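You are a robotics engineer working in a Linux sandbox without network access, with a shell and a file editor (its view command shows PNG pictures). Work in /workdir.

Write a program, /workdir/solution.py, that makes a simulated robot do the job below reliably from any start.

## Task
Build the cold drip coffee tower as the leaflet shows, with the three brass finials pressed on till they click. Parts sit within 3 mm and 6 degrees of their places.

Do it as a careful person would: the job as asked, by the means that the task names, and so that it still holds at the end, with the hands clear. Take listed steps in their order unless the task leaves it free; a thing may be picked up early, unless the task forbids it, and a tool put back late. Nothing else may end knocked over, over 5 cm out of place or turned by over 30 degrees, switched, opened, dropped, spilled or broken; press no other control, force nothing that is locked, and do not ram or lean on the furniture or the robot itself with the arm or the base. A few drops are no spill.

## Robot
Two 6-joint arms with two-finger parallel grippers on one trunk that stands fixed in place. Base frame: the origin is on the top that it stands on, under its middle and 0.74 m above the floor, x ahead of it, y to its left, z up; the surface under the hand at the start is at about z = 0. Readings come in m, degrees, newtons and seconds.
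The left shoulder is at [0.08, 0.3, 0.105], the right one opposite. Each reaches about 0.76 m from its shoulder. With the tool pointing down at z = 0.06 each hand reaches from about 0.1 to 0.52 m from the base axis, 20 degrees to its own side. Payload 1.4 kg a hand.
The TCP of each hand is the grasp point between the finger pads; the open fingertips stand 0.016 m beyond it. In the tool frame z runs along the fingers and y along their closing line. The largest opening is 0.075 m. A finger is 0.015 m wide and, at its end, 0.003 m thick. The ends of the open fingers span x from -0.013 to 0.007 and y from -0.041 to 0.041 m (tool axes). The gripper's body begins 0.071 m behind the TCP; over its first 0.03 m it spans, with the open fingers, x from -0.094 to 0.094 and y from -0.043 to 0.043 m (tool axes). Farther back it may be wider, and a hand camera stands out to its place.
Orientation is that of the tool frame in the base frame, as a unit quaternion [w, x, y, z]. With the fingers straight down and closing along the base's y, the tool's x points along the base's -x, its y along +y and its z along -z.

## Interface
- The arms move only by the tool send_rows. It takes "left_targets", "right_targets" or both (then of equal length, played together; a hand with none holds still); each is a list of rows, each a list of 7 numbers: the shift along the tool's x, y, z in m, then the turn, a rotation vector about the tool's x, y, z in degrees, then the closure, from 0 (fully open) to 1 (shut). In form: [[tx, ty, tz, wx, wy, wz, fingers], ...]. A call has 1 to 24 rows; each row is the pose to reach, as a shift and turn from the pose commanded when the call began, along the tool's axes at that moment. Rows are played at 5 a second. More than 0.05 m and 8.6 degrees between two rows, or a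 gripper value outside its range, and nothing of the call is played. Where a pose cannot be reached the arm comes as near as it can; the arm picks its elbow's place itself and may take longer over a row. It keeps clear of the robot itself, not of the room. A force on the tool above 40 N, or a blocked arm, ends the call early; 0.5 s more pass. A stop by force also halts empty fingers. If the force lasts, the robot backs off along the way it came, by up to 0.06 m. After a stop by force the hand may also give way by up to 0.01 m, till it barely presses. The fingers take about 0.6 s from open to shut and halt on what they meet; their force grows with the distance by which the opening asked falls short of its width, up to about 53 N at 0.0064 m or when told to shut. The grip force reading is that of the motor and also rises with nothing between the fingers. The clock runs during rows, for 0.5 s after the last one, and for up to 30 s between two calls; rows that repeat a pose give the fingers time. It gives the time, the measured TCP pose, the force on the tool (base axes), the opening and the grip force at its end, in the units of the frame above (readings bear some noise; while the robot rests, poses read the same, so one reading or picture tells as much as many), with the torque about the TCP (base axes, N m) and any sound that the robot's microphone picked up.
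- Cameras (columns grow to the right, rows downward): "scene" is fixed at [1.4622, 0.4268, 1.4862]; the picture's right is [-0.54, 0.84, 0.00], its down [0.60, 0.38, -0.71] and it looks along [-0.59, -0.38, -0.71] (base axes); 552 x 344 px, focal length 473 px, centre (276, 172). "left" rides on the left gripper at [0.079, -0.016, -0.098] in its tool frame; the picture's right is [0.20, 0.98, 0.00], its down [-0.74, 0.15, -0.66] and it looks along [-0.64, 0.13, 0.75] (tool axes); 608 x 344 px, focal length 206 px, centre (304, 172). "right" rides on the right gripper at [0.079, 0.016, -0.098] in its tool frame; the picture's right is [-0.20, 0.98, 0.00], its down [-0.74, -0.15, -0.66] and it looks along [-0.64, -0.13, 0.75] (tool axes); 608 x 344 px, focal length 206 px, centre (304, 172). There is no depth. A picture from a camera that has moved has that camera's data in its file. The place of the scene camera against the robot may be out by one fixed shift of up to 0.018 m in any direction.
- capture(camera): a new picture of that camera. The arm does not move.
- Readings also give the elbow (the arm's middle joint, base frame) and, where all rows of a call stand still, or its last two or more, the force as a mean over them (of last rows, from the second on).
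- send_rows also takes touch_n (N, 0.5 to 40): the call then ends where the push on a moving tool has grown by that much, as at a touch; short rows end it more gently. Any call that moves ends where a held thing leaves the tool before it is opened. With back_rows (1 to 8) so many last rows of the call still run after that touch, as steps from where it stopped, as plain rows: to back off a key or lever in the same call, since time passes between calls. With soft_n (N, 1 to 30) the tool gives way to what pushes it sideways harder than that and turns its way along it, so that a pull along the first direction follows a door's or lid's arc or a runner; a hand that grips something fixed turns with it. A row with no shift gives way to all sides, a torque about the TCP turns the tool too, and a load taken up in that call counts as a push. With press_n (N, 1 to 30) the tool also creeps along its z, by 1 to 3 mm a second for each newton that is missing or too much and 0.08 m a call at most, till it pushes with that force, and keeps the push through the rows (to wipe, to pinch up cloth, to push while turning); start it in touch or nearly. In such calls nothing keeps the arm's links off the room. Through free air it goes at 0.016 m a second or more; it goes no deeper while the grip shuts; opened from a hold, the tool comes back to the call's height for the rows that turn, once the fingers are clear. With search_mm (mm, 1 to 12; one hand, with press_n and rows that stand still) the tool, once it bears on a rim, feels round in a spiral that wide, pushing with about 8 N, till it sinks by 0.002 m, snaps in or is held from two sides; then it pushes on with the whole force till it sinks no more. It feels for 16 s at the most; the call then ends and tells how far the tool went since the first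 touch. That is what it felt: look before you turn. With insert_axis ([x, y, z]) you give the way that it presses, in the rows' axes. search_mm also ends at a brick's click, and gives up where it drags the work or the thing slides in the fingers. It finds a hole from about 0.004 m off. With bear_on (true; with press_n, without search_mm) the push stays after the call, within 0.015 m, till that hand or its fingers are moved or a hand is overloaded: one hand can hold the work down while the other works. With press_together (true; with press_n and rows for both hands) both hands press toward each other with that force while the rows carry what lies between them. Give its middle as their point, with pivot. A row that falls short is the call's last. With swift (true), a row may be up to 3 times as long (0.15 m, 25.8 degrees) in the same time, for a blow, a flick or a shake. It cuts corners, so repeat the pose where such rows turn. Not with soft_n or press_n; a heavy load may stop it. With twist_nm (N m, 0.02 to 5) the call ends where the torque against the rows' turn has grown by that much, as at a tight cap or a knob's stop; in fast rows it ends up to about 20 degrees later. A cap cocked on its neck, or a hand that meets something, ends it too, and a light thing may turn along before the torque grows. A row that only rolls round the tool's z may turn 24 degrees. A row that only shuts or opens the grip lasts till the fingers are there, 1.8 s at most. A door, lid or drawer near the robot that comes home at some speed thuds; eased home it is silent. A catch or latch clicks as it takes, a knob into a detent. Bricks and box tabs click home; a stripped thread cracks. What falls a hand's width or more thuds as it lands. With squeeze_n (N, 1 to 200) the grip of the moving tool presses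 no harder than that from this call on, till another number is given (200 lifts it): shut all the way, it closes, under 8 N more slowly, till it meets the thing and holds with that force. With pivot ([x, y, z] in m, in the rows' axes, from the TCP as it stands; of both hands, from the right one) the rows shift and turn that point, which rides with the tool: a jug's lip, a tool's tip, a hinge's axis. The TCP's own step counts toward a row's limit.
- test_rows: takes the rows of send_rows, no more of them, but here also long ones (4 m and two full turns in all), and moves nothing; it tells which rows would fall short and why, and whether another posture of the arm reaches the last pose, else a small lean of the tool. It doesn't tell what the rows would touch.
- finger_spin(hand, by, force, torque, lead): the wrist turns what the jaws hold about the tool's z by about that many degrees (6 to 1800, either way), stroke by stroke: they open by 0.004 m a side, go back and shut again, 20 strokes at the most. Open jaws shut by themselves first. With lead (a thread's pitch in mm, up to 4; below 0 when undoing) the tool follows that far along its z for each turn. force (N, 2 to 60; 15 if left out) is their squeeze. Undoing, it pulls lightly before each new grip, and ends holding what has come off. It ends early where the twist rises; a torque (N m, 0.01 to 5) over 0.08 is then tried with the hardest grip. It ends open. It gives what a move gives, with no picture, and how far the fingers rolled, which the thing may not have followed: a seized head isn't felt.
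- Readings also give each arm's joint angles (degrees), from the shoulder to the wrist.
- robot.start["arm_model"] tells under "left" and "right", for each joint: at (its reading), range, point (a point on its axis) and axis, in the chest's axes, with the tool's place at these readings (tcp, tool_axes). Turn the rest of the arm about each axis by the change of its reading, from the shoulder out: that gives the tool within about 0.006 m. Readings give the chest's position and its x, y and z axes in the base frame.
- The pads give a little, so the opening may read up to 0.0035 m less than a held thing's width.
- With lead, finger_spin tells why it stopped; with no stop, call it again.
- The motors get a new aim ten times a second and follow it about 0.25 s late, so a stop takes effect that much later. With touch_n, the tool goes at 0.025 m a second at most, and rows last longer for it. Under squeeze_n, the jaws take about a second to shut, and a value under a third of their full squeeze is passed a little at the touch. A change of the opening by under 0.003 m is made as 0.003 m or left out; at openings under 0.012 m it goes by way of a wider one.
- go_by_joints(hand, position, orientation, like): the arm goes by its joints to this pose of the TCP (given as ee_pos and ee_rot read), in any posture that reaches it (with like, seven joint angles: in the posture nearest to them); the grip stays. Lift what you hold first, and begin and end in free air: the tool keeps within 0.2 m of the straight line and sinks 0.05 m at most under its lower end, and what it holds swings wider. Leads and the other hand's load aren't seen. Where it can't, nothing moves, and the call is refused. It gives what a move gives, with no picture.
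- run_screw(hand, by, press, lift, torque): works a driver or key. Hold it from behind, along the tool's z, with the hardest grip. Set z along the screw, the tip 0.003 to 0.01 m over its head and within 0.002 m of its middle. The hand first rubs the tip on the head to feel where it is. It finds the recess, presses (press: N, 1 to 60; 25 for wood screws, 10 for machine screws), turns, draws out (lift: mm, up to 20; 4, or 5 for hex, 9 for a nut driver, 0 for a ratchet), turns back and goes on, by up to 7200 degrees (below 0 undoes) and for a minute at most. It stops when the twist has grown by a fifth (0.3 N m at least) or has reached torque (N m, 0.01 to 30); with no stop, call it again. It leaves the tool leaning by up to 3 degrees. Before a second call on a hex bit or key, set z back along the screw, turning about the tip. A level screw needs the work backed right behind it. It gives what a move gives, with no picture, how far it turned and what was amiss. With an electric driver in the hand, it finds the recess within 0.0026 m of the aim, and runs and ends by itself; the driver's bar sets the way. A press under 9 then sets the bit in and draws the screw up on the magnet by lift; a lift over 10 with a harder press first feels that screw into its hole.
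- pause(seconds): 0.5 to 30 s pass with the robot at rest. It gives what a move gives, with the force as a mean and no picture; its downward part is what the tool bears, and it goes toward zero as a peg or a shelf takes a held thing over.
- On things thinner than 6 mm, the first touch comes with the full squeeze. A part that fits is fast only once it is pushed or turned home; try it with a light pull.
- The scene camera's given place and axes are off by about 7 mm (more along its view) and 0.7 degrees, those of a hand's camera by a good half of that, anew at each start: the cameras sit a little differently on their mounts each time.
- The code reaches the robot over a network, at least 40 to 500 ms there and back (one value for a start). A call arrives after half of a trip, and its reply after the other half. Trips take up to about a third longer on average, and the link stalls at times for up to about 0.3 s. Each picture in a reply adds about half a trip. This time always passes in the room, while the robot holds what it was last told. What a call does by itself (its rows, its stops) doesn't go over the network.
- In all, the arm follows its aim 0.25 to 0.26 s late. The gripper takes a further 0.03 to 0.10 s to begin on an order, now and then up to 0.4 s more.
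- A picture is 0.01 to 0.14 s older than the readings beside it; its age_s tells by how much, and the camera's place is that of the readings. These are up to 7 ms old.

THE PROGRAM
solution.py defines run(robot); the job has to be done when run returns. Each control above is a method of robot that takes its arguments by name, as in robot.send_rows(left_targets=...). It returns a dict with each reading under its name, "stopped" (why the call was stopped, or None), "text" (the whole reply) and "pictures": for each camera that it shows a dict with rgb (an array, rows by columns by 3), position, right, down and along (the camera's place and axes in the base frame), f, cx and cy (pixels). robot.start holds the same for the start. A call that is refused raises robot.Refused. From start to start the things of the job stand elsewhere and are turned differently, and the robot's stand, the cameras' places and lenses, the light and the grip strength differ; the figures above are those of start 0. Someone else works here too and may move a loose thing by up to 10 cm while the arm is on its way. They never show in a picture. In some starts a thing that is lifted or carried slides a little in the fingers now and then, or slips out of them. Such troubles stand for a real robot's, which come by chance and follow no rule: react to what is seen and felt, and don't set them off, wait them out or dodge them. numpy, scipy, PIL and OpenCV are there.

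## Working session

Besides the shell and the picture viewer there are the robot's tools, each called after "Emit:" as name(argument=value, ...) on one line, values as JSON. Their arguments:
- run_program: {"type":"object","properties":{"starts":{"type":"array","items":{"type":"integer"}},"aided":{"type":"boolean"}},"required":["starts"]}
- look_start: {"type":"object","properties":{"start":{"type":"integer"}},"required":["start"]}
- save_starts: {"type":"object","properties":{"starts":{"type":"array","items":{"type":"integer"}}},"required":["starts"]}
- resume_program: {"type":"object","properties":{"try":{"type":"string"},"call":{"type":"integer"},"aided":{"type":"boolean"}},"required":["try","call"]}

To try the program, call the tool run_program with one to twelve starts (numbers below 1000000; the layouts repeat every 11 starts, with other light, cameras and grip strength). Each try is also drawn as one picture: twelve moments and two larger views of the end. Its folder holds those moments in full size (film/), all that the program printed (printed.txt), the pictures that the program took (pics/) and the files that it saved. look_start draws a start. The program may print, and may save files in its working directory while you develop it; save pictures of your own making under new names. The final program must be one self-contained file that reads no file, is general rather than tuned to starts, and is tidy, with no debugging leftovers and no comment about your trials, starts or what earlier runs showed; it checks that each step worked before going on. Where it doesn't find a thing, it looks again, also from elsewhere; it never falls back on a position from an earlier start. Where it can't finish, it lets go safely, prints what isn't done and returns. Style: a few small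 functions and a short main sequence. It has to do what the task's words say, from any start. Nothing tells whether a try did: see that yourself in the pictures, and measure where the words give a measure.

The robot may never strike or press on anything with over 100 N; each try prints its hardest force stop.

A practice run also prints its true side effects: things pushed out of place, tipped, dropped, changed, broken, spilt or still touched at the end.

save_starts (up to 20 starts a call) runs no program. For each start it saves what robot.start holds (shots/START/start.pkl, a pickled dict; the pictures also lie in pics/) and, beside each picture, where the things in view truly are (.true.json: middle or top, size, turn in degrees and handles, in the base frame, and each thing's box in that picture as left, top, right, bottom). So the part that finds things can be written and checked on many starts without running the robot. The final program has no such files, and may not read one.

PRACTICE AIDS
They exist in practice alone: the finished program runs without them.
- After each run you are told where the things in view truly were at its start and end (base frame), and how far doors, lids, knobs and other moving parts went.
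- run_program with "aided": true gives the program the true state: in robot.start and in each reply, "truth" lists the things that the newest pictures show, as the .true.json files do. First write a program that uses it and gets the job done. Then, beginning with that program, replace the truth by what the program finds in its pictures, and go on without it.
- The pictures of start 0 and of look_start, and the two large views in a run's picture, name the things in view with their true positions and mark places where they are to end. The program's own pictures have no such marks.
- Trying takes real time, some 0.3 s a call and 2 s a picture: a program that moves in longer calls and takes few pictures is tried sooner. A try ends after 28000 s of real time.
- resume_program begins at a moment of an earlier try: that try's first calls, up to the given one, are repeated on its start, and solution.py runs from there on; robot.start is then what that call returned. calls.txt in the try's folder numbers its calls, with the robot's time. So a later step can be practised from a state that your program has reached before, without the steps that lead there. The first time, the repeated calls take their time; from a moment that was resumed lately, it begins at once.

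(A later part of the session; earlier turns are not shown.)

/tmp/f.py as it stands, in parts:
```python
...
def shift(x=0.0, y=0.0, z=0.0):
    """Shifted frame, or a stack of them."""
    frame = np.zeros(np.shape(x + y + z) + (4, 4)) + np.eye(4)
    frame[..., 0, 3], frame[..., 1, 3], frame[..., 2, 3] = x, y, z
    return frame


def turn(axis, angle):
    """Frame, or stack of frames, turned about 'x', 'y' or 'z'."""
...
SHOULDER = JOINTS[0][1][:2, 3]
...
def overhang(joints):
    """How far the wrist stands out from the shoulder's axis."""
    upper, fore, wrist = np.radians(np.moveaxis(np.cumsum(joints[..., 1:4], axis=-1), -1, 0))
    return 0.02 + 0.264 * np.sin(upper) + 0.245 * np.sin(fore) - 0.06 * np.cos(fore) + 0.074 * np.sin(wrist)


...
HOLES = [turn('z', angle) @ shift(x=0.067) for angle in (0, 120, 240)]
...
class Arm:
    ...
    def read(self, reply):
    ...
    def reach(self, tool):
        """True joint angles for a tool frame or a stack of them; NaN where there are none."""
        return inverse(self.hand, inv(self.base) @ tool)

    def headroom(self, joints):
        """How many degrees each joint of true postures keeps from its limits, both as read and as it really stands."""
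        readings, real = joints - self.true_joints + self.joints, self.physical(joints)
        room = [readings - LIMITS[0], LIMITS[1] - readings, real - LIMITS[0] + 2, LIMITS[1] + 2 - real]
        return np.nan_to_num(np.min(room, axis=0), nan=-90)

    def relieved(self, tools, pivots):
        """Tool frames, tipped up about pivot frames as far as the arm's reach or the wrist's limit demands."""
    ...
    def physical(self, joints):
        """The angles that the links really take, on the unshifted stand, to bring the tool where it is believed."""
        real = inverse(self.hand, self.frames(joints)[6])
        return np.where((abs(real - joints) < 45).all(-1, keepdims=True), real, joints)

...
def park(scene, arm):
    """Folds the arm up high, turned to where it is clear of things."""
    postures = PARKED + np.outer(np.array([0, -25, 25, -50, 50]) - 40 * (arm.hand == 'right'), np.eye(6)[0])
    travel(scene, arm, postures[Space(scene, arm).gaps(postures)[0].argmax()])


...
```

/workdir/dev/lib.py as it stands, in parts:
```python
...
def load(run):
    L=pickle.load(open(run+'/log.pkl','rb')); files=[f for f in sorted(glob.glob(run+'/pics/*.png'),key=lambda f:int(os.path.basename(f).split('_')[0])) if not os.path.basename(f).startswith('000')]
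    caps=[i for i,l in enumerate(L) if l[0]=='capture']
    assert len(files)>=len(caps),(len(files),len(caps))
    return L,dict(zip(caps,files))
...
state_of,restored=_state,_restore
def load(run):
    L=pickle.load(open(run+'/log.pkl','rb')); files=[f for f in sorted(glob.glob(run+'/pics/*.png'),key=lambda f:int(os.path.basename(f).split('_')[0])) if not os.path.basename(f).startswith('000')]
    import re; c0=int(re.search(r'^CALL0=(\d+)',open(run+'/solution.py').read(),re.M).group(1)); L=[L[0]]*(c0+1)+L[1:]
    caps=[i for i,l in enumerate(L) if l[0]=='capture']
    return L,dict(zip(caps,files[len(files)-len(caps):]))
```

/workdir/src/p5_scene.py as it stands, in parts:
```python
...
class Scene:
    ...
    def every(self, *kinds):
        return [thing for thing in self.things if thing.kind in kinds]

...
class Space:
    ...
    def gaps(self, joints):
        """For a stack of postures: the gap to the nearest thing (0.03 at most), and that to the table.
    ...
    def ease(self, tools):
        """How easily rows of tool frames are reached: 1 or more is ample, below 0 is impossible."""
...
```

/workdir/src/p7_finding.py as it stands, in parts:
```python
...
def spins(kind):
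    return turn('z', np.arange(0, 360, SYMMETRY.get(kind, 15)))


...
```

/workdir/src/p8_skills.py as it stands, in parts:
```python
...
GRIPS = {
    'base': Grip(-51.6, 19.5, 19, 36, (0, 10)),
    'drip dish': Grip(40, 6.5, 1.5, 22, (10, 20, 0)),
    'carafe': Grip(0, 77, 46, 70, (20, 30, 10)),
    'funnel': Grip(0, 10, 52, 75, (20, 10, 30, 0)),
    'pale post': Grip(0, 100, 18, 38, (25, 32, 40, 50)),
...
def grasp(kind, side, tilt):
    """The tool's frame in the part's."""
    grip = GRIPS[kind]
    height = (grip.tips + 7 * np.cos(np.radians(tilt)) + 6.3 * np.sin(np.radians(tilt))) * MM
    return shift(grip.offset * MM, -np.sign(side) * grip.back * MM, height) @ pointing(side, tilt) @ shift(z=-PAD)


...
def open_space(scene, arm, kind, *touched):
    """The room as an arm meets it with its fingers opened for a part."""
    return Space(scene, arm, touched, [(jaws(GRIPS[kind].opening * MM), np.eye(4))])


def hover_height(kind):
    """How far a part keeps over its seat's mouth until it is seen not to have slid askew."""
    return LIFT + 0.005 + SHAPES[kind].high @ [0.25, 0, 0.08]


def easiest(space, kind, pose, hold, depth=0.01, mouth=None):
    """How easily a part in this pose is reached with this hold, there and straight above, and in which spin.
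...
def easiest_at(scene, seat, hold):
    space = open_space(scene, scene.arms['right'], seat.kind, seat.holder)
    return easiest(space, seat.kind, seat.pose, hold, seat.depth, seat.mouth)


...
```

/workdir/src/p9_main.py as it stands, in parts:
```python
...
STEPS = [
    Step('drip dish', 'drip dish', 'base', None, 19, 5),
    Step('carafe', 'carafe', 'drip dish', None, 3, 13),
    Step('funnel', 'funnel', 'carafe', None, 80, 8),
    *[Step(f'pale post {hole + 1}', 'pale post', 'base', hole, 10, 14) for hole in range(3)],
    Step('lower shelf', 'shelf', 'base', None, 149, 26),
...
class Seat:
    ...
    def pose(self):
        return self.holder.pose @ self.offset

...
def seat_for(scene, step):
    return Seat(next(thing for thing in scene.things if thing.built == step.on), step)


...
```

```bash
cd /workdir && export OMP_NUM_THREADS=1 OPENBLAS_NUM_THREADS=1 && cat > dev/n2.py <<'EOF'
src=open('/workdir/dev/dry.py').read().split("if __name__")[0]
exec(src)
for s in range(11):
    sc=restored(pickle.load(open(f'/tmp/fnd/needle{s}.pkl','rb')),R)
    seat=seat_for(sc,STEPS[-1]); arm=sc.arms['right']; park(sc,sc.arms['left'])
    nd=sc.every('needle')[0]
    print('==',s,'dist',norm(seat.pose[:2,3]-SHOULDER).round(3),seat.pose[:3,3],'needle',nd.pose[:3,3],norm(nd.pose[:2,3]-SHOULDER).round(3))
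    for tilt in (70,76,80,85,90,95,100,105):
        hold=grasp('needle',90,tilt)
        e,spin=easiest_at(sc,seat,hold)
        pk,_=easiest(open_space(sc,arm,'needle',nd,nd.parent),'needle',nd.pose,hold)
        heights = np.array([0, seat.depth + 0.004, seat.depth + hover_height('needle')])
        up=shift(z=heights)@seat.pose@spin@hold
        tools=arm.relieved(up,up)
        j=arm.reach(tools)
        print(tilt,'place %.2f pick %.2f'%(e,pk),'tip',np.degrees(norm((tools-up)[:,:3,2],axis=1)).round(1),'J',j[0].round(0),j[2].round(0),'room',arm.headroom(j).min(1).round(1),'over',(overhang(j)*1000).round(0))
EOF
time python3 dev/n2.py
```

```text
== 0 dist 0.237 [ 0.2851 -0.2251  0.277 ] needle [ 0.1939 -0.6374  0.004 ] 0.363
70 place 0.08 pick 1.19 tip [ 0.   5.4 13.5] J [ 13. -37.  85.  63.  80.  -3.] [ 13. -17.  39.  75.  80.  -3.] room [29.7  8.9 17.6] over [72. 63. 53.]
76 place 0.62 pick 1.19 tip [0.  1.2 6.8] J [-16. -38.  90.  61.  38. -19.] [-16. -11.  32.  82.  38. -19.] room [25.7  4.6 10.5] over [85. 83. 72.]
80 place 0.62 pick 1.18 tip [0.  0.  3.1] J [-19. -41.  97.  53.  34. -15.] [-19. -12.  34.  81.  34. -15.] room [21.6 13.4 11.4] over [82. 83. 76.]
85 place 0.62 pick 1.16 tip [0. 0. 0.] J [-23. -46. 105.  42.  30.  -9.] [-23. -16.  44.  73.  30.  -9.] room [17.1 17.2 17.2] over [79. 80. 80.]
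90 place 0.62 pick 1.12 tip [0. 0. 0.] J [-26. -51. 113.  28.  26.  -0.] [-26. -26.  63.  54.  26.  -0.] room [13.8 13.9 13.9] over [77. 77. 78.]
95 place 0.50 pick -0.18 tip [0. 0. 0.] J [-28. -56. 122.  12.  25.  11.] [-28. -33.  77.  34.  25.  11.] room [12.1 12.2 12.2] over [75. 76. 76.]
100 place 0.38 pick -8.01 tip [0. 0. 0.] J [-29. -59. 131.  -5.  25.  22.] [-29. -39.  90.  15.  25.  22.] room [12.3 12.4 12.4] over [75. 75. 75.]
105 place 0.26 pick -16.57 tip [0. 0. 0.] J [  6. -67. 131.  11.  73.   5.] [  5. -45.  91.  28.  73.   5.] room [21.3 38.9 44. ] over [41. 42. 42.]
== 1 dist 0.222 [ 0.2786 -0.2584  0.277 ] needle [ 0.1146 -0.6927  0.004 ] 0.396
70 place -0.11 pick 1.19 tip [ 0.   5.3 13.3] J [ 24. -42.  84.  67. 102.   4.] [ 26. -19.  35.  80. 103.   4.] room [26.9  5.1 13.4] over [35. 25. 14.]
76 place -0.11 pick 1.19 tip [0.  0.  7.8] J [ 28. -48.  92.  59. 106.   3.] [ 32. -21.  38.  79. 109.   4.] room [34.9  7.5 15.2] over [26. 24. 14.]
80 place 0.03 pick 1.19 tip [0.  1.2 4.9] J [-43. -45.  93.  67.  22. -24.] [-44. -17.  34.  86.  21. -26.] room [10.4  2.7  7.4] over [44. 37. 26.]
85 place -0.11 pick 1.19 tip [0. 0. 0.] J [ 39. -56. 104.  47. 117.   1.] [ 48. -24.  44.  75. 126.   2.] room [32.8 28.  19. ] over [15. 14. 14.]
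90 place -0.16 pick 1.14 tip [0. 0. 0.] J [ 47. -61. 111.  39. 125.  -1.] [ 60. -33.  60.  61. 138.  -2.] room [28.2 32.2 28.8] over [12. 11. 11.]
95 place -0.19 pick -0.22 tip [0. 0. 0.] J [ 57. -66. 118.  29. 134.  -6.] [ 74. -40.  75.  43. 151. -12.] room [23.6 20.3 16.7] over [9. 9. 9.]
100 place -0.20 pick -6.99 tip [0. 0. 0.] J [ 63. -70. 125.  18. 140. -14.] [ 82. -48.  90.  18. 158. -29.] room [18.9 13.7 10.1] over [8. 8. 8.]
105 place -0.21 pick -13.85 tip [0. 0. 0.] J [ 63. -74. 132.   8. 139. -20.] [ 83. -52. 100.   1. 155. -39.] room [15.  15.7 12.5] over [8. 8. 8.]
== 2 dist 0.257 [ 0.3169 -0.2855  0.277 ] needle [ 0.102 -0.711  0.004] 0.413
70 place 0.38 pick 1.19 tip [ 0.   3.2 10.7] J [ 10. -32.  87.  57. 102.   5.] [  9.  -8.  33.  76. 102.   5.] room [30.8  3.8 11.3] over [117. 113. 102.]
76 place 0.66 pick 1.19 tip [0.  0.  5.3] J [ 11. -37.  95.  48. 104.   4.] [ 11. -10.  37.  73. 103.   4.] room [39.8 12.9 14.1] over [107. 109. 102.]
80 place 0.66 pick 1.19 tip [0. 0. 0.] J [ 12. -41. 101.  42. 105.   3.] [ 11.  -7.  31.  78. 104.   3.] room [45.9 22.5 10. ] over [101. 103. 104.]
85 place 0.66 pick 1.18 tip [0. 0. 0.] J [ 13. -45. 108.  34. 106.   2.] [ 12. -18.  52.  63. 106.   2.] room [42.2 32.9 24.7] over [95. 97. 98.]
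90 place 0.65 pick 1.13 tip [0. 0. 0.] J [-14. -49. 114.  25.  64.   0.] [-15. -25.  65.  51.  64.   0.] room [38.8 43.4 36.7] over [94. 97. 97.]
95 place 0.51 pick -0.21 tip [0. 0. 0.] J [ 36. -48. 121.  10. 144.  -5.] [ 35. -27.  76.  35. 143.  -5.] room [22.8 22.8 22.8] over [116. 117. 117.]
100 place 0.37 pick -3.91 tip [0. 0. 0.] J [ 45. -40. 132. -40. 165. -36.] [ 44. -27.  93. -11. 165. -34.] room [2.8 3.4 3.5] over [158. 159. 159.]
105 place 0.26 pick -10.01 tip [0. 0. 0.] J [ 45. -38. 138. -62. 162. -50.] [ 44. -29. 102. -32. 161. -47.] room [6.  6.5 6.6] over [158. 159. 159.]
== 3 dist 0.251 [ 0.3075 -0.2591  0.277 ] needle [ 0.2192 -0.6567  0.004 ] 0.391
70 place 0.35 pick 1.20 tip [ 0.   3.5 11. ] J [  8. -33.  87.  56.  87.  -1.] [  8. -10.  35.  74.  87.  -1.] room [29.3  3.8 10.9] over [112. 106.  96.]
76 place 0.66 pick 1.20 tip [0.  0.  5.5] J [  7. -38.  96.  47.  86.  -1.] [  7. -12.  39.  72.  86.  -1.] room [38.2 11.6 13.2] over [102. 102.  95.]
80 place 0.66 pick 1.20 tip [0. 0. 0.] J [  7. -42. 101.  41.  86.  -1.] [ 7. -9. 33. 76. 86. -1.] room [44.1 20.9  9. ] over [96. 97. 97.]
85 place 0.66 pick 1.20 tip [0. 0. 0.] J [  7. -46. 108.  33.  86.  -1.] [  7. -19.  52.  62.  86.  -1.] room [42.  31.1 23. ] over [90. 91. 91.]
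90 place 0.66 pick 1.16 tip [0. 0. 0.] J [  6. -50. 115.  26.  85.  -0.] [  7. -26.  65.  51.  86.  -0.] room [37.9 40.6 34. ] over [86. 86. 86.]
95 place 0.50 pick -0.21 tip [0. 0. 0.] J [ 49. -45. 123.  -1. 157. -12.] [ 49. -26.  79.  24. 157. -12.] room [10.2 10.2 10.2] over [134. 135. 135.]
100 place 0.38 pick -4.99 tip [0. 0. 0.] J [ 50. -47. 131. -20. 156. -24.] [ 50. -31.  91.   4. 156. -24.] room [11.2 11.2 11.2] over [134. 134. 134.]
105 place 0.26 pick -11.68 tip [0. 0. 0.] J [ 50. -47. 138. -37. 154. -33.] [ 50. -34. 100. -13. 154. -33.] room [13.8 13.8 13.8] over [133. 134. 134.]
== 4 dist 0.246 [ 0.3052 -0.2865  0.277 ] needle [ 0.1056 -0.7139  0.004 ] 0.416
70 place 0.45 pick 1.20 tip [ 0.   2.7 11. ] J [  2. -35.  87.  59.  89.  -0.] [  2. -12.  35.  77.  88.  -0.] room [31.9  4.8 13.9] over [92. 90. 79.]
76 place 0.67 pick 1.20 tip [0.  0.  5.5] J [  2. -41.  96.  51.  89.  -0.] [  2. -14.  39.  75.  88.  -0.] room [40.5 14.8 16.2] over [82. 85. 78.]
80 place 0.67 pick 1.20 tip [0. 0. 0.] J [  2. -45. 101.  45.  89.   0.] [  1. -11.  33.  79.  88.  -0.] room [42.6 23.9 12. ] over [76. 79. 79.]
85 place 0.64 pick 1.20 tip [0. 0. 0.] J [  2. -49. 108.  38.  88.   0.] [  1. -21.  52.  65.  88.   0.] room [38.1 33.8 25.8] over [70. 73. 73.]
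90 place 0.63 pick 1.15 tip [0. 0. 0.] J [-30. -50. 115.  27.  42.  -1.] [-29. -26.  65.  52.  42.  -1.] room [29.8 30.3 30.4] over [86. 88. 88.]
95 place 0.54 pick -0.21 tip [0. 0. 0.] J [  2. -58. 120.  23.  89.   0.] [  1. -34.  75.  45.  88.   1.] room [30.  48.  46.4] over [62. 64. 65.]
100 place 0.39 pick -5.43 tip [0. 0. 0.] J [-33. -58. 129.   5.  40.  12.] [-32. -37.  87.  26.  40.  11.] room [28.  28.5 28.7] over [82. 84. 85.]
105 place 0.27 pick -11.44 tip [0. 0. 0.] J [-33. -60. 136.  -7.  41.  17.] [-32. -41.  96.  13.  41.  17.] room [27.2 29.5 29.6] over [81. 83. 84.]
== 5 dist 0.238 [ 0.2961 -0.2734  0.277 ] needle [ 0.0272 -0.663   0.004 ] 0.365
70 place 0.08 pick 1.19 tip [ 0.   5.4 11.6] J [ 30. -34.  84.  65. 122.  13.] [ 29.  -9.  27.  83. 122.  13.] room [26.2  4.2  8.1] over [86. 78. 68.]
76 place 0.63 pick 1.19 tip [0.  0.9 7.4] J [-25. -37.  90.  60.  42. -17.] [-24. -12.  35.  79.  42. -17.] room [29.   4.1 12.8] over [89. 88. 76.]
80 place 0.64 pick 1.19 tip [0.  0.  2.1] J [ 36. -44.  98.  50. 130.   9.] [ 36. -11.  32.  80. 130.   9.] room [38.4 17.7 10.9] over [74. 76. 73.]
85 place 0.62 pick 1.17 tip [0. 0. 0.] J [-32. -46. 104.  42.  33.  -9.] [-31. -16.  43.  73.  35.  -9.] room [20.8 21.8 18.7] over [82. 82. 83.]
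90 place 0.62 pick 1.13 tip [0. 0. 0.] J [-35. -50. 112.  30.  30.  -2.] [-33. -25.  61.  55.  31.  -1.] room [17.5 18.5 18.8] over [79. 80. 80.]
95 place 0.51 pick -0.14 tip [0. 0. 0.] J [ 44. -57. 120.  21. 139.  -5.] [ 44. -33.  74.  42. 138.  -5.] room [29.7 30.2 30.3] over [64. 65. 66.]
100 place 0.37 pick -6.89 tip [0. 0. 0.] J [ 59. -52. 135. -34. 166. -41.] [ 59. -35.  95. -10. 165. -39.] room [3.  3.4 3.5] over [105. 107. 107.]
105 place 0.25 pick -14.93 tip [0. 0. 0.] J [ 60. -51. 141. -55. 162. -53.] [ 59. -37. 104. -29. 162. -52.] room [6.5 6.8 6.8] over [105. 106. 107.]
== 6 dist 0.264 [ 0.3226 -0.2752  0.277 ] needle [ 0.128  -0.6553  0.004 ] 0.362
70 place 0.13 pick 1.18 tip [ 0.   5.  12.6] J [ -8. -31.  84.  59.  66.  -9.] [ -8. -10.  35.  74.  67.  -9.] room [31.2  7.7 16.4] over [113. 105.  94.]
76 place 0.66 pick 1.18 tip [0.  0.  5.4] J [ 13. -38.  94.  49. 101.   3.] [ 13.  -9.  31.  77. 101.   3.] room [41.6 13.4 13.9] over [98. 99. 92.]
80 place 0.66 pick 1.18 tip [0.  0.  2.7] J [ 14. -42.  99.  43. 101.   2.] [ 14. -13.  39.  72. 101.   2.] room [47.  23.6 18.8] over [92. 93. 90.]
85 place 0.66 pick 1.18 tip [0. 0. 0.] J [ 15. -46. 106.  35. 102.   1.] [ 15. -17.  48.  65. 102.   1.] room [42.6 34.3 25.6] over [86. 87. 88.]
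90 place 0.66 pick 1.14 tip [0. 0. 0.] J [ 15. -50. 113.  28. 103.  -0.] [ 16. -25.  62.  53. 103.  -0.] room [38.6 44.1 37.2] over [82. 83. 83.]
95 place 0.50 pick -0.21 tip [0. 0. 0.] J [-33. -46. 121.   5.  25.  10.] [-32. -26.  76.  30.  26.  10.] room [13.8 14.1 14.2] over [123. 123. 124.]
100 place 0.37 pick -6.78 tip [0. 0. 0.] J [ 50. -42. 132. -39. 164. -38.] [ 50. -28.  93. -12. 164. -37.] room [2.9 3.1 3.1] over [147. 147. 148.]
105 place 0.26 pick -15.52 tip [0. 0. 0.] J [ 50. -40. 138. -59. 161. -50.] [ 50. -30. 101. -32. 161. -49.] room [6.3 6.4 6.4] over [146. 147. 147.]
== 7 dist 0.237 [ 0.282  -0.2159  0.277 ] needle [ 0.2093 -0.6947  0.004 ] 0.422
70 place 0.11 pick 1.19 tip [ 0.   5.2 12.9] J [ 34. -34.  85.  62. 110.   9.] [ 33. -14.  38.  75. 109.   8.] room [28.8  7.3 15.8] over [93. 85. 75.]
76 place 0.65 pick 1.19 tip [0.  0.  5.2] J [  7. -40.  94.  52.  71.  -5.] [  7. -10.  31.  79.  70.  -5.] room [38.2 11.  11. ] over [82. 84. 77.]
80 place 0.65 pick 1.19 tip [0.  0.  2.6] J [  6. -44. 100.  46.  69.  -4.] [  5. -14.  39.  74.  69.  -4.] room [43.  21.  16.2] over [76. 79. 76.]
85 place 0.63 pick 1.17 tip [0. 0. 0.] J [  4. -49. 106.  39.  67.  -2.] [  4. -19.  49.  67.  67.  -2.] room [38.5 31.7 23.3] over [71. 73. 74.]
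90 place 0.62 pick 1.10 tip [0. 0. 0.] J [-21. -48. 113.  26.  27.  -1.] [-20. -23.  63.  52.  28.  -1.] room [14.2 14.6 14.6] over [ 98. 101. 101.]
95 place 0.53 pick -0.22 tip [0. 0. 0.] J [  1. -57. 120.  23.  65.   3.] [  1. -33.  74.  45.  64.   3.] room [30.3 48.5 45.8] over [63. 65. 66.]
100 place 0.40 pick -4.30 tip [0. 0. 0.] J [  1. -61. 126.  15.  64.   5.] [  0. -38.  83.  34.  64.   5.] room [26.7 44.  49.3] over [61. 63. 64.]
105 place 0.27 pick -10.25 tip [0. 0. 0.] J [  1. -64. 132.   6.  65.   7.] [  0. -42.  92.  25.  64.   8.] room [23.5 40.1 45. ] over [60. 62. 63.]
== 8 dist 0.24 [ 0.2924 -0.2406  0.277 ] needle [ 0.2068 -0.6541  0.004 ] 0.383
70 place 0.45 pick 1.19 tip [ 0.   2.7 11. ] J [ 13. -36.  87.  60.  89.   0.] [ 12. -12.  34.  78.  88.  -0.] room [30.4  2.7 11.9] over [85. 81. 69.]
76 place 0.64 pick 1.19 tip [0.  0.  6.4] J [ 41. -39.  94.  54. 130.  13.] [ 40. -14.  38.  76. 129.  12.] room [35.7  7.9 14.3] over [90. 90. 79.]
80 place 0.63 pick 1.19 tip [0. 0. 2.] J [ 43. -43.  99.  47. 133.  10.] [ 42. -13.  37.  77. 132.  10.] room [34.3 18.8 13.1] over [86. 85. 82.]
85 place 0.63 pick 1.19 tip [0. 0. 0.] J [ 46. -47. 107.  38. 136.   6.] [ 45. -19.  49.  67. 135.   6.] room [30.7 31.2 22.7] over [81. 81. 81.]
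90 place 0.63 pick 1.17 tip [0. 0. 0.] J [-21. -51. 115.  27.  39.   1.] [-22. -27.  65.  52.  39.   1.] room [28.2 27.7 27.6] over [80. 81. 81.]
95 place 0.51 pick -0.07 tip [0. 0. 0.] J [-23. -55. 122.  15.  38.   7.] [-24. -33.  77.  37.  37.   7.] room [26.8 26.4 26.2] over [78. 79. 79.]
100 place 0.39 pick -7.02 tip [0. 0. 0.] J [-24. -59. 129.   3.  38.  14.] [-25. -38.  88.  23.  37.  14.] room [26.7 26.3 26.2] over [76. 78. 78.]
105 place 0.27 pick -14.23 tip [0. 0. 0.] J [-24. -61. 136.  -9.  39.  20.] [-25. -42.  97.  11.  39.  20.] room [26.7 27.6 27.5] over [76. 77. 78.]
== 9 dist 0.236 [ 0.2947 -0.2798  0.277 ] needle [ 0.1181 -0.7177  0.004 ] 0.422
70 place 0.16 pick 1.20 tip [ 0.   4.8 11.7] J [-16. -33.  84.  63.  59. -13.] [-16. -10.  32.  79.  58. -13.] room [25.9  2.7  9.6] over [98. 90. 79.]
76 place 0.66 pick 1.20 tip [0.  0.  5.5] J [  8. -41.  95.  51.  95.   2.] [  8. -12.  35.  77.  95.   2.] room [37.3 10.6 11.5] over [78. 79. 72.]
80 place 0.66 pick 1.20 tip [0. 0. 0.] J [  9. -45. 100.  45.  96.   1.] [ 8. -9. 27. 82. 95.  1.] room [42.9 20.2  6.5] over [73. 74. 74.]
85 place 0.64 pick 1.20 tip [0. 0. 0.] J [-24. -47. 106.  38.  48.  -4.] [-24. -18.  48.  67.  48.  -4.] room [37.7 30.1 21.5] over [81. 82. 83.]
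90 place 0.63 pick 1.15 tip [0. 0. 0.] J [-26. -51. 114.  28.  46.   0.] [-26. -26.  63.  53.  46.   0.] room [35.3 35.3 35.3] over [78. 79. 79.]
95 place 0.51 pick -0.20 tip [0. 0. 0.] J [ 43. -54. 121.  15. 145.  -6.] [ 42. -31.  76.  38. 144.  -6.] room [22.  22.7 22.9] over [84. 85. 85.]
100 place 0.34 pick -3.75 tip [0. 0. 0.] J [ 44. -57. 128.   2. 145. -13.] [ 43. -37.  87.  24. 144. -13.] room [21.7 22.4 22.6] over [83. 83. 84.]
105 place 0.25 pick -9.64 tip [0. 0. 0.] J [ 54. -44. 141. -65. 163. -57.] [ 53. -33. 104. -37. 163. -55.] room [3.6 3.9 4. ] over [127. 127. 127.]
== 10 dist 0.264 [ 0.3236 -0.2818  0.277 ] needle [ 0.1507 -0.7012  0.004 ] 0.411
70 place 0.15 pick 1.20 tip [ 0.   4.9 12.2] J [ 19. -30.  84.  59. 118.  11.] [ 19.  -8.  32.  75. 117.  11.] room [30.5  6.1 14.7] over [120. 112. 101.]
76 place 0.66 pick 1.20 tip [0.  0.  5.5] J [  0. -38.  94.  48.  85.  -1.] [-0. -9. 33. 75. 85. -1.] room [41.8 13.8 14.6] over [101. 102.  95.]
80 place 0.66 pick 1.20 tip [0.  0.  2.7] J [ -0. -41. 100.  42.  85.  -1.] [ -0. -13.  40.  71.  85.  -1.] room [46.3 23.9 19.2] over [96. 97. 94.]
85 place 0.66 pick 1.20 tip [0. 0. 0.] J [ -0. -46. 106.  35.  85.  -0.] [ -1. -17.  49.  64.  84.  -0.] room [42.  34.4 25.8] over [90. 91. 91.]
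90 place 0.66 pick 1.15 tip [0. 0. 0.] J [ -1. -50. 113.  27.  85.   0.] [ -1. -25.  62.  53.  84.   0.] room [38.  44.1 37.2] over [85. 86. 87.]
95 place 0.52 pick -0.21 tip [0. 0. 0.] J [ 28. -51. 120.  15. 128.  -3.] [ 28. -29.  74.  39. 128.  -3.] room [36.6 40.5 40.5] over [96. 96. 96.]
100 place 0.38 pick -4.41 tip [0. 0. 0.] J [ 43. -46. 129. -17. 157. -22.] [ 43. -30.  88.   8. 156. -22.] room [12.1 12.6 12.7] over [132. 133. 133.]
105 place 0.26 pick -10.50 tip [0. 0. 0.] J [ 44. -47. 136. -35. 154. -32.] [ 43. -33.  98.  -9. 154. -32.] room [14.2 14.6 14.7] over [132. 133. 133.]
real	0m2.822s
user	0m2.782s
sys	0m0.037s
```

```bash
cd /workdir && export OMP_NUM_THREADS=1 OPENBLAS_NUM_THREADS=1 && grep -n "def spins" -A12 src/p2* && cat > dev/n3.py <<'EOF'
src=open('/workdir/dev/dry.py').read().split("if __name__")[0]
exec(src)
for s in range(11):
    sc=restored(pickle.load(open(f'/tmp/fnd/needle{s}.pkl','rb')),R); s0=restored(pickle.load(open(f'/tmp/fnd/{s}.pkl','rb')),R)
    arm=sc.arms['right']; b0=s0.every('base')[0].pose; b=sc.every('base')[0].pose
    print(s,'stand',(sc.belief.mean[arm.stand]*1000).round(0),'err',sc.belief.mean[arm.errors][:6].round(1),'base',b0[:2,3],norm(b0[:2,3]-SHOULDER).round(3),'->',b[:2,3],norm(b[:2,3]-SHOULDER).round(3), norm((b@HOLES)[:,:2,3]-SHOULDER,axis=1).round(3))
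s=1
sc=restored(pickle.load(open(f'/tmp/fnd/needle{s}.pkl','rb')),R)
seat=seat_for(sc,STEPS[-1]); arm=sc.arms['right']; park(sc,sc.arms['left'])
space=open_space(sc,arm,'needle',seat.holder)
for tilt in (80,85,90):
    hold=grasp('needle',90,tilt)
    heights = np.array([0, seat.depth + 0.004, seat.depth + hover_height('needle')])
    for k,spin in enumerate(spins('needle')):
        up=shift(z=heights)@seat.pose@spin@hold
        tools=arm.relieved(up,up)
        j=arm.reach(tools)
        if np.isnan(j).any() or arm.headroom(j).min()<-8: continue
        g,h=space.gaps(j)
        print(tilt,k,'tip',np.degrees(norm((tools-up)[:,:3,2],axis=1)).round(1),'J',j[0].round(0),j[2].round(0),'room',arm.headroom(j).min(1).round(1),'over',(overhang(j)*1000).round(0),(overhang(arm.physical(j))*1000).round(0),'gap',(g*1000).round(0))
EOF
time python3 dev/n3.py
```

```text
python3.13: can't open file '/workdir/dev/n3.py': [Errno 2] No such file or directory
real	0m0.015s
user	0m0.014s
sys	0m0.001s
```

```bash
cd /workdir && export OMP_NUM_THREADS=1 OPENBLAS_NUM_THREADS=1 && grep -n "spins" -B1 -A6 src/p2* | head -60; cat > dev/n3.py <<'EOF'
src=open('/workdir/dev/dry.py').read().split("if __name__")[0]
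exec(src)
for s in range(11):
    sc=restored(pickle.load(open(f'/tmp/fnd/needle{s}.pkl','rb')),R); s0=restored(pickle.load(open(f'/tmp/fnd/{s}.pkl','rb')),R)
    arm=sc.arms['right']; b0=s0.every('base')[0].pose; b=sc.every('base')[0].pose
    print(s,'stand',(sc.belief.mean[arm.stand]*1000).round(0),'err',sc.belief.mean[arm.errors][:6].round(1),'base',b0[:2,3],norm(b0[:2,3]-SHOULDER).round(3),'->',b[:2,3],norm(b[:2,3]-SHOULDER).round(3), norm((b@HOLES)[:,:2,3]-SHOULDER,axis=1).round(3))
s=1
sc=restored(pickle.load(open(f'/tmp/fnd/needle{s}.pkl','rb')),R)
seat=seat_for(sc,STEPS[-1]); arm=sc.arms['right']; park(sc,sc.arms['left'])
space=open_space(sc,arm,'needle',seat.holder)
for tilt in (80,85,90):
    hold=grasp('needle',90,tilt)
    heights = np.array([0, seat.depth + 0.004, seat.depth + hover_height('needle')])
    for k,spin in enumerate(spins('needle')):
        up=shift(z=heights)@seat.pose@spin@hold
        tools=arm.relieved(up,up)
        j=arm.reach(tools)
        if np.isnan(j).any() or arm.headroom(j).min()<-8: continue
        g,h=space.gaps(j)
        print(tilt,k,'tip',np.degrees(norm((tools-up)[:,:3,2],axis=1)).round(1),'J',j[0].round(0),j[2].round(0),'room',arm.headroom(j).min(1).round(1),'over',(overhang(j)*1000).round(0),(overhang(arm.physical(j))*1000).round(0),'gap',(g*1000).round(0))
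EOF
time python3 dev/n3.py
```

```text
0 stand [15. -0. -4. -2.  4.  0.] err [ 0.2 -0.5  0.2  1.3  0.4  0.5] base [ 0.2801 -0.2251] 0.233 -> [ 0.2851 -0.2251] 0.237 [0.235 0.301 0.191]
1 stand [25. -1. -1.  5. 30.  0.] err [ 0.1 -1.6  0.1  4.1 -0.3 -0. ] base [ 0.2436 -0.2734] 0.185 -> [ 0.2786 -0.2584] 0.222 [0.217 0.287 0.18 ]
2 stand [ -2.  -0.  -3.  -7. -10.   0.] err [ 0.1  0.1 -0.  -3.6  0.1 -1.2] base [ 0.3169 -0.2855] 0.257 -> [ 0.3169 -0.2855] 0.257 [0.29  0.302 0.191]
3 stand [-14.  -1.   2.   3.   7.   0.] err [ 0.3 -0.5 -0.3 -4.8  0.6  3.3] base [ 0.2625 -0.2641] 0.206 -> [ 0.3075 -0.2591] 0.251 [0.292 0.289 0.184]
4 stand [  9.  -1.  -1.  -5. -12.   0.] err [-0.3  0.2  0.1 -0.2 -0.3  1.2] base [ 0.2702 -0.2865] 0.211 -> [ 0.3052 -0.2865] 0.246 [0.255 0.305 0.19 ]
5 stand [14. -0. -3.  7. -4.  0.] err [ 0.1 -0.2 -0.   1.   0.6  3. ] base [ 0.2511 -0.2784] 0.192 -> [ 0.2961 -0.2734] 0.238 [0.28  0.274 0.171]
6 stand [ 7. -3. -4.  3.  2.  0.] err [-0.3 -0.7 -0.2 -0.  -0.6  2.8] base [ 0.3226 -0.2752] 0.264 -> [ 0.3226 -0.2752] 0.264 [0.3   0.305 0.197]
7 stand [  4.   0.  -5.  -3. -12.   0.] err [ 0.   0.1 -0.9 -0.3  0.9 -0.5] base [ 0.277  -0.2159] 0.233 -> [ 0.282  -0.2159] 0.237 [0.237 0.301 0.19 ]
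8 stand [  4.  -2.  -3. -10.   2.   0.] err [-0.5 -0.1 -0.4 -1.4 -0.9  0.8] base [ 0.2624 -0.2656] 0.205 -> [ 0.2924 -0.2406] 0.24 [0.249 0.3   0.185]
9 stand [-3. -2. -4. -5.  2.  0.] err [-0.3 -0.4 -0.5 -2.3 -1.4 -1.6] base [ 0.2497 -0.2848] 0.19 -> [ 0.2947 -0.2798] 0.236 [0.274 0.277 0.169]
10 stand [ 3.  2. -6. -5.  1.  0.] err [-0.3  0.4 -0.9 -0.4  0.7  5.1] base [ 0.3236 -0.2818] 0.264 -> [ 0.3236 -0.2818] 0.264 [0.304 0.303 0.197]
80 1 tip [0.  0.  2.5] J [ 32. -52.  98.  53. 110.   3.] [ 38. -18.  33.  83. 116.   4.] room [37.5 17.5 11.3] over [21. 19. 16.] [58. 58. 55.] gap [-4. -6. -9.]
80 2 tip [0.  1.2 4.9] J [-43. -45.  93.  67.  22. -24.] [-44. -17.  34.  86.  21. -26.] room [10.4  2.7  7.4] over [44. 37. 26.] [79. 75. 64.] gap [13. 12.  1.]
85 1 tip [0. 0. 0.] J [ 39. -56. 104.  47. 117.   1.] [ 48. -24.  44.  75. 126.   2.] room [32.8 28.  19. ] over [15. 14. 14.] [52. 52. 52.] gap [-10. -11. -11.]
85 2 tip [0.  0.  0.7] J [-50. -49. 100.  57.  13. -18.] [-52. -15.  32.  91.  11. -22.] room [ 1.8  0.1 -0.3] over [42. 40. 37.] [76. 76. 72.] gap [13. 15. 12.]
90 1 tip [0. 0. 0.] J [ 47. -61. 111.  39. 125.  -1.] [ 60. -33.  60.  61. 138.  -2.] room [28.2 32.2 28.8] over [12. 11. 11.] [47. 11. 11.] gap [-13. -14. -14.]
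90 2 tip [0. 0. 0.] J [-56. -58. 115.  26.   7.   6.] [-59. -33.  68.  44.   4.  10.] room [-4.6 -6.7 -7.2] over [42. 40. 40.] [73. 73. 73.] gap [13. 15. 15.]
real	0m0.812s
user	0m0.774s
sys	0m0.032s
```

```bash
cd /workdir && cat src/p2*
```

```text
# ---------------------------------------------------------------- shapes

class Piece:
    """A convex solid of one material."""

    def __init__(self, material, points):
        hull = ConvexHull(points)
        self.material, self.facets, self.corners = material, hull.equations, points[hull.vertices]
        self.planes = self.facets[np.unique(self.facets.round(6), axis=0, return_index=True)[1]]
        self.triangles = points[hull.simplices]
        self.middle = (points.min(0) + points.max(0)) / 2
        self.radius = norm(points - self.middle, axis=1).max()
        self.thickness = max((-(self.corners @ self.planes[:, :3].T + self.planes[:, 3]).min(0)).min(), 0.002)
        facet, corner = np.nonzero(hull.neighbors > np.arange(len(self.facets))[:, None])
        self.sides = np.stack([facet, hull.neighbors[facet, corner]])
        self.ends = np.stack([points[hull.simplices[facet, (corner + k) % 3]] for k in (1, 2)])

    def outline(self, eye):
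        """Ends of the edges that bound the piece as seen from the eye, and a point inside each."""
        facing = self.facets @ np.r_[eye, 1] > 0
        start, end = self.ends[:, facing[self.sides[0]] != facing[self.sides[1]]]
        return start, end, self.corners.mean(0) + 0 * start

    def entry(self, eye, rays):
        """How far along each unit ray the piece is met; infinity where it is missed."""
        depth = np.full(len(rays), np.inf)
        along = rays @ (self.middle - eye)
        near = (along > -self.radius) & (norm(self.middle - eye) ** 2 - along ** 2 < self.radius ** 2)
        if near.any():
            rate = rays[near] @ self.planes[:, :3].T + 1e-12
            cut = -(self.planes @ np.r_[eye, 1]) / rate
            enter, leave = np.where(rate < 0, cut, 0).max(1), np.where(rate > 0, cut, np.inf).min(1)
            depth[near] = np.where((0 < enter) & (enter < leave), enter, np.inf)
        return depth

    def scatter(self, count):
        return (RANDOM.dirichlet(np.ones(3), (len(self.triangles), count // len(self.triangles) + 1))
                @ self.triangles).reshape(-1, 3)

    def distance(self, points):
        """Never more than the distance of each point from the piece; below zero inside."""
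        return (points @ self.planes[:, :3].T + self.planes[:, 3]).max(-1)


class Rim:
    """The edge of a round hole in a top face, with the material outside it."""

    def __init__(self, material, radius, z, x=0.0, y=0.0, thickness=0.006):
        self.material, self.thickness, self.middle = material, thickness, np.array([x, y, z])
        self.corners = ring(radius, z) + [x, y, 0]

    def outline(self, eye):
        start = self.corners if unit(eye - self.middle)[2] > 0.25 else self.corners[:0]
        return start, np.roll(start, 1, 0), 2 * start - self.middle


class Shape:
    """Convex pieces, the rims of their holes, and dots all over their surface."""

    def __init__(self, pieces, rims=(), spacing=0.008):
        self.pieces, self.rims = pieces, list(rims)
        self.corners = np.concatenate([piece.corners for piece in pieces])
        self.low, self.high = self.corners.min(0), self.corners.max(0)
        self.middle = (self.low + self.high) / 2
        self.radius = norm(self.corners - self.middle, axis=1).max()
        shares = np.linspace(0, 1, 30)[:, None, None]
        dots = [self.corners] + [(piece.ends[0] + shares * (piece.ends[1] - piece.ends[0])).reshape(-1, 3)
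                                 for piece in pieces]
        dots = np.concatenate(dots + [piece.scatter(3000) for piece in pieces])
        self.dots = dots[np.unique((dots - self.low) // spacing, axis=0, return_index=True)[1]]

    def box_distance(self, points):
        return norm(np.maximum(abs(points - self.middle) - (self.high - self.low) / 2, 0), axis=-1)

    def distance(self, points, reach=0.03):
        """Never more than the distance of each point from the shape; rough beyond the reach, below zero inside."""
        distance = self.box_distance(points)
        near = distance < reach
        if near.any():
            exact = np.min([piece.distance(points[near]) for piece in self.pieces], axis=0)
            distance[near] = np.where(distance[near] > 0, np.maximum(exact, distance[near]), exact)
        return distance


def ring(radius, z, sides=32):
    angles = np.arange(sides) * 2 * np.pi / sides
    return np.c_[radius * np.cos(angles), radius * np.sin(angles), np.full(sides, z)]


def lathe(material, *profile):
    """A turned piece from (radius, height) pairs in millimetres."""
    sides = 32 if max(radius for radius, _ in profile) > 12 else 20
    return Piece(material, np.concatenate([ring(radius, z, sides) for radius, z in profile]) * MM)


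def block(material, *boxes):
    """The hull of boxes, each given as ranges of x, y and z in millimetres."""
    return Piece(material, np.array([c for box in boxes for c in itertools.product(*box)], float) * MM)


def plate(corner, middle, *layers):
    """A rounded triangle with a hole in each corner and a wide one in the middle, in layers of material and heights."""
    arcs = [hole @ turn('z', angle) @ shift(x=corner) for hole in HOLES for angle in range(-60, 61, 24)]
    pieces = [Piece(material, np.array([[*arc[:2, 3], z] for arc in arcs for z in heights]))
              for material, *heights in layers]
    top = layers[-1][-1]
    return Shape(pieces, [Rim('walnut', 0.0058, top, *hole[:2, 3]) for hole in HOLES] + [Rim('walnut', middle, top)])


@functools.lru_cache(maxsize=None)
def jaws(opening):
    """Both fingers in the tool's frame."""
    pieces = []
    for side in (-1, 1):
        tip, neck, shoulder, root = [(x, side * (opening / 2 / MM + np.array(y)), (z,)) for x, y, z in FINGER]
        pieces += [block('hand', tip, neck), block('hand', neck, shoulder, root)]
    return Shape(pieces, spacing=0.007)


def limb(*balls):
    """The hull of balls, each given as x, y, z and radius in millimetres."""
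    sphere = unit(np.array([c for c in itertools.product((-1, 0, 1), repeat=3) if any(c)], float))
    return Piece('hand', np.concatenate([np.array(ball[:3]) + ball[3] * sphere for ball in balls]) * MM)


def hinge(half_width, *discs):
    """The hull of level cylinders, each given as x, z and radius in millimetres."""
    return Piece('hand', np.concatenate([ring(radius, y, 12)[:, [0, 2, 1]] + [x, 0, z]
                                         for x, z, radius in discs for y in (-half_width, half_width)]) * MM)


FINGER = [((-4.3, 6.3), (0, 3), 16), ((-22.7, 6.1), (0, 6.3), -6.5), ((-53, 6.3), (4.3, 22.9), -47.5),
          ((-72.2, 5), (4.5, 24.5), -54.4)]
HOLES = [turn('z', angle) @ shift(x=0.067) for angle in (0, 120, 240)]
SHAPES = {
    'base': plate(0.0277, 0.042, ('rubber', 0, 0.006), ('walnut', 0.006, 0.024)),
    'shelf': plate(0.0215, 0.0205, ('walnut', 0, 0.012)),
    'rack': Shape([block('oak', ((-99, 99), (-73, 73), (0, 22)))]),
    'leaflet': Shape([block('paper', ((-1, 0), (-208, 208), (0,)), ((-145, -144), (-208, 208), (269,))),
                      block('faint', ((-195, -5), (-204, 204), (0,)), ((-148,), (-204, 204), (262,)))], spacing=0.03),
    'drip dish': Shape([lathe('faint', (40.5, 0), (40.5, 15.5)), lathe('steel', (40.5, 15.5), (40.5, 16))]),
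    'carafe': Shape([lathe('glass', (31, 0), (35, 4.5), (35, 54.7), (22.7, 77.6)),
                     lathe('glass', (22.7, 77.6), (22.9, 88))]),
    'funnel': Shape([lathe('faint', (15.5, 0), (19, 8.2)), lathe('white', (26, 8.2), (26, 24))]),
    'pale post': Shape([lathe('oak', (5, 0), (5, 14)), lathe('oak', (9, 14), (9, 139)),
                        lathe('brass', (5, 139), (5, 162), (3, 165))]),
    'coffee cylinder': Shape([lathe('glass', (19.5, 0), (19.5, 20)), lathe('glass', (28, 20), (28, 95))]),
    'filter': Shape([lathe('faint', (24.5, 0), (24.5, 4)), lathe('steel', (24.5, 4), (24.5, 4.5)),
                     lathe('faint', (2, 4.5), (2, 48.5)), lathe('black', (6, 48.5), (6, 62))]),
    'spreader': Shape([lathe('faint', (23, 0), (24.3, 5.6)), lathe('red', (28, 5.6), (28, 19))]),
    'dark post': Shape([lathe('ebony', (9, 0), (9, 115)), lathe('brass', (5, 115), (5, 134), (3, 137))]),
    'finial': Shape([lathe('brass', (9.7, 0), (10.5, 18), (9.4, 22), (5.5, 26), (2, 27.2))]),
    'globe': Shape([lathe('glass', (19.6, 0), (19.6, 16)),
                    lathe('glass', (22, 16), (32.5, 24), (38.9, 34), (41.5, 47.7), (40, 58), (36.1, 70), (24.2, 84.7)),
                    lathe('glass', (24.2, 84.7), (24.3, 98))]),
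    'lid': Shape([lathe('black', (20, 0), (21.8, 2), (21.8, 6)), lathe('black', (27, 6), (27, 17))],
                 [Rim('black', 0.004, 0.017)]),
    'needle': Shape([lathe('steel', (0.5, 0), (2.9, 7), (2.9, 104)), lathe('brass', (9.6, 104), (9.6, 119), (5, 122))]),
}
# The right arm's links, each with the number of the frame that it rides on.
LINKS = [
    (1, Shape([hinge(46, (0, 0, 36), (0, 264, 36))], spacing=0.02)),
    (2, Shape([hinge(50, (0, 0, 38), (-72, 0, 22), (-60, 20, 30)), hinge(40, (-60, 20, 32), (-60, 245, 35))],
              spacing=0.015)),
    (3, Shape([limb((0, 0, 0, 44), (-60, 0, 74, 44)), limb((-60, 0, 74, 40), (0, 0, 74, 40))], spacing=0.02)),
    (6, Shape([block('hand', ((-92, 4), (-62, 62), (-88, -56))), limb((-44, 0, -100, 34), (-44, 0, -170, 34))],
              spacing=0.012)),
    (6, Shape([limb((87, 18, -107, 21)), limb((87, 18, -112, 9), (-15, 0, -125, 12))], spacing=0.01)),
]
POLE = Shape([lathe('hand', (52, 0), (52, 65)), lathe('hand', (24, 65), (24, 900))], spacing=0.1)
STAND = Shape([block('hand', ((22, 102), (-402, -198), (0, 8))), limb((60, -300, 0, 52), (60, -300, 100, 56))],
              spacing=0.1)
```

```bash
cd /workdir && grep -n "def spins" -B3 -A22 src/p* 
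```

```text
src/p7_finding.py-7-         'left': [(0.36, 0.1, 0), (0.3, -0.1, 0), (0.14, 0.08, 0)]}
src/p7_finding.py-8-
src/p7_finding.py-9-
src/p7_finding.py:10:def spins(kind):
src/p7_finding.py-11-    return turn('z', np.arange(0, 360, SYMMETRY.get(kind, 15)))
src/p7_finding.py-12-
src/p7_finding.py-13-
src/p7_finding.py-14-@functools.lru_cache(maxsize=None)
src/p7_finding.py-15-def rests(kind):
src/p7_finding.py-16-    """The frames in which a thing stays put on a level top, the most upright first."""
src/p7_finding.py-17-    if kind in SYMMETRY:
src/p7_finding.py-18-        return [np.eye(4)]
src/p7_finding.py-19-    shape, found = SHAPES[kind], []
src/p7_finding.py-20-    hull = ConvexHull(shape.corners[:, ::2])
src/p7_finding.py-21-    for (x, z, offset), ends in zip(hull.equations, hull.points[hull.simplices]):
src/p7_finding.py-22-        rest = shift(z=-offset) @ turn('y', np.degrees(np.arctan2(x, -z)))
src/p7_finding.py-23-        (along, _, height), feet = carry(rest, shape.middle[None])[0], ends @ rest[0, ::2]
src/p7_finding.py-24-        stance = np.ptp(feet)
src/p7_finding.py-25-        if x > -1e-6 and abs(along - feet.mean()) < stance / 2 + 0.003 and stance > min(0.45 * height, 0.015):
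src/p7_finding.py-26-            found.append(shift(-along) @ rest)
src/p7_finding.py-27-    return sorted(found, key=lean)
src/p7_finding.py-28-
src/p7_finding.py-29-
src/p7_finding.py-30-@functools.lru_cache(maxsize=None)
src/p7_finding.py-31-def sketch(kind, rest):
src/p7_finding.py-32-    """Points on a resting thing and on the top round it, their materials, and which of them are on the thing."""
```

```bash
cd /workdir && export OMP_NUM_THREADS=1 OPENBLAS_NUM_THREADS=1 && cat > dev/n3.py <<'EOF'
src=open('/workdir/dev/dry.py').read().split("if __name__")[0]
exec(src)
s=1
sc=restored(pickle.load(open(f'/tmp/fnd/needle{s}.pkl','rb')),R)
seat=seat_for(sc,STEPS[-1]); arm=sc.arms['right']; park(sc,sc.arms['left'])
space=open_space(sc,arm,'needle',seat.holder)
for tilt in (76,80,85,90):
    hold=grasp('needle',90,tilt)
    heights = np.array([0, seat.depth + 0.004, seat.depth + hover_height('needle')])
    for k in np.arange(-10,40,2.5):
        spin=turn('z',k)
        up=shift(z=heights)@seat.pose@spin@hold
        tools=arm.relieved(up,up)
        j=arm.reach(tools)
        if np.isnan(j).any() or arm.headroom(j).min()<-3: continue
        g,h=space.gaps(j)
        if g.min()<-0.003: continue
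        print(tilt,k,'ease %.2f'%space.ease(tools[None])[0],'tip',np.degrees(norm((tools-up)[:,:3,2],axis=1)).round(1),'J',j[0].round(0),j[2].round(0),'room',arm.headroom(j).min(1).round(1),'over',(overhang(j)*1000).round(0),(overhang(arm.physical(j))*1000).round(0),'gap',(g*1000).round(0))
print(hover_height('needle'), [ (k,round(hover_height(k),3)) for k in GRIPS])
EOF
time python3 dev/n3.py
```

```text
80 5.0 ease 0.07 tip [0.  1.1 4.8] J [ 71. -45.  93.  65. 157.  21.] [ 74. -18.  34.  86. 160.  25.] room [10.8  2.7  3.9] over [42. 38. 26.] [64. 62. 26.] gap [13. 13.  1.]
80 7.5 ease 0.00 tip [0.  0.  3.8] J [ 66. -48.  95.  61. 150.  16.] [ 70. -16.  31.  87. 154.  18.] room [17.3  5.1  2.8] over [35. 35. 25.] [61. 61. 25.] gap [10. 10.  0.]
80 10.0 ease -0.21 tip [0.  0.  3.1] J [ 59. -49.  96.  57. 141.  11.] [ 64. -16.  31.  86. 146.  13.] room [26.4 10.8  3.8] over [29. 29. 22.] [59. 59. 22.] gap [ 4.  4. -3.]
80 27.5 ease -0.01 tip [0.  0.  3.7] J [-39. -47.  94.  62.  28. -18.] [-41. -15.  30.  88.  27. -19.] room [16.4  4.6  5.6] over [37. 35. 25.] [74. 74. 64.] gap [12. 10. -0.]
80 30.0 ease 0.04 tip [0.  1.2 4.9] J [-43. -45.  93.  67.  22. -24.] [-44. -17.  34.  86.  21. -26.] room [10.4  2.7  7.4] over [44. 37. 26.] [79. 75. 64.] gap [13. 12.  1.]
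85 5.0 ease -0.54 tip [0.  0.  0.9] J [ 78. -50. 101.  55. 165.  15.] [ 82. -17.  36.  87. 169.  20.] room [ 2.3 -0.6 -1.2] over [40. 40. 36.] [60. 60. 36.] gap [ 7. 15. 11.]
85 7.5 ease 0.24 tip [0. 0. 0.] J [ 74. -52. 103.  51. 160.  10.] [ 79. -17.  35.  86. 164.  14.] room [8.1 4.4 3.4] over [33. 33. 33.] [56. 33. 33.] gap [8. 8. 8.]
85 10.0 ease 0.08 tip [0. 0. 0.] J [ 69. -54. 104.  49. 151.   7.] [ 75. -20.  40.  81. 157.   9.] room [16.4 11.7  9.3] over [26. 26. 26.] [26. 26. 26.] gap [1. 1. 1.]
85 25.0 ease 0.05 tip [0. 0. 0.] J [-42. -54. 103.  50.  26.  -9.] [-45. -20.  39.  81.  23. -10.] room [14.5 12.3 11.7] over [28. 26. 26.] [64. 64. 64.] gap [3. 1. 1.]
85 27.5 ease 0.23 tip [0. 0. 0.] J [-47. -52. 102.  53.  19. -13.] [-50. -17.  34.  87.  16. -15.] room [7.1 5.1 4.5] over [35. 33. 33.] [70. 70. 70.] gap [10.  8.  8.]
85 30.0 ease -0.13 tip [0.  0.  0.7] J [-50. -49. 100.  57.  13. -18.] [-52. -15.  32.  91.  11. -22.] room [ 1.8  0.1 -0.3] over [42. 40. 37.] [76. 76. 72.] gap [13. 15. 12.]
90 10.0 ease -0.05 tip [0. 0. 0.] J [ 77. -60. 112.  34. 160.  -3.] [ 84. -33.  63.  55. 166.  -5.] room [7.7 2.6 1.2] over [24. 25. 25.] [24. 25. 25.] gap [-1. -0. -0.]
90 25.0 ease -0.04 tip [0. 0. 0.] J [-51. -59. 112.  34.  17.   2.] [-54. -32.  63.  56.  14.   3.] room [5.8 2.8 2. ] over [27. 25. 24.] [61. 61. 61.] gap [ 2. -0. -1.]
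0.03216 [('base', np.float64(0.045)), ('drip dish', np.float64(0.031)), ('carafe', np.float64(0.036)), ('funnel', np.float64(0.028)), ('pale post', np.float64(0.035)), ('shelf', np.float64(0.043)), ('coffee cylinder', np.float64(0.035)), ('filter', np.float64(0.031)), ('spreader', np.float64(0.029)), ('dark post', np.float64(0.033)), ('finial', np.float64(0.025)), ('globe', np.float64(0.038)), ('lid', np.float64(0.028)), ('needle', np.float64(0.032))]
real	0m0.901s
user	0m0.838s
sys	0m0.060s
```

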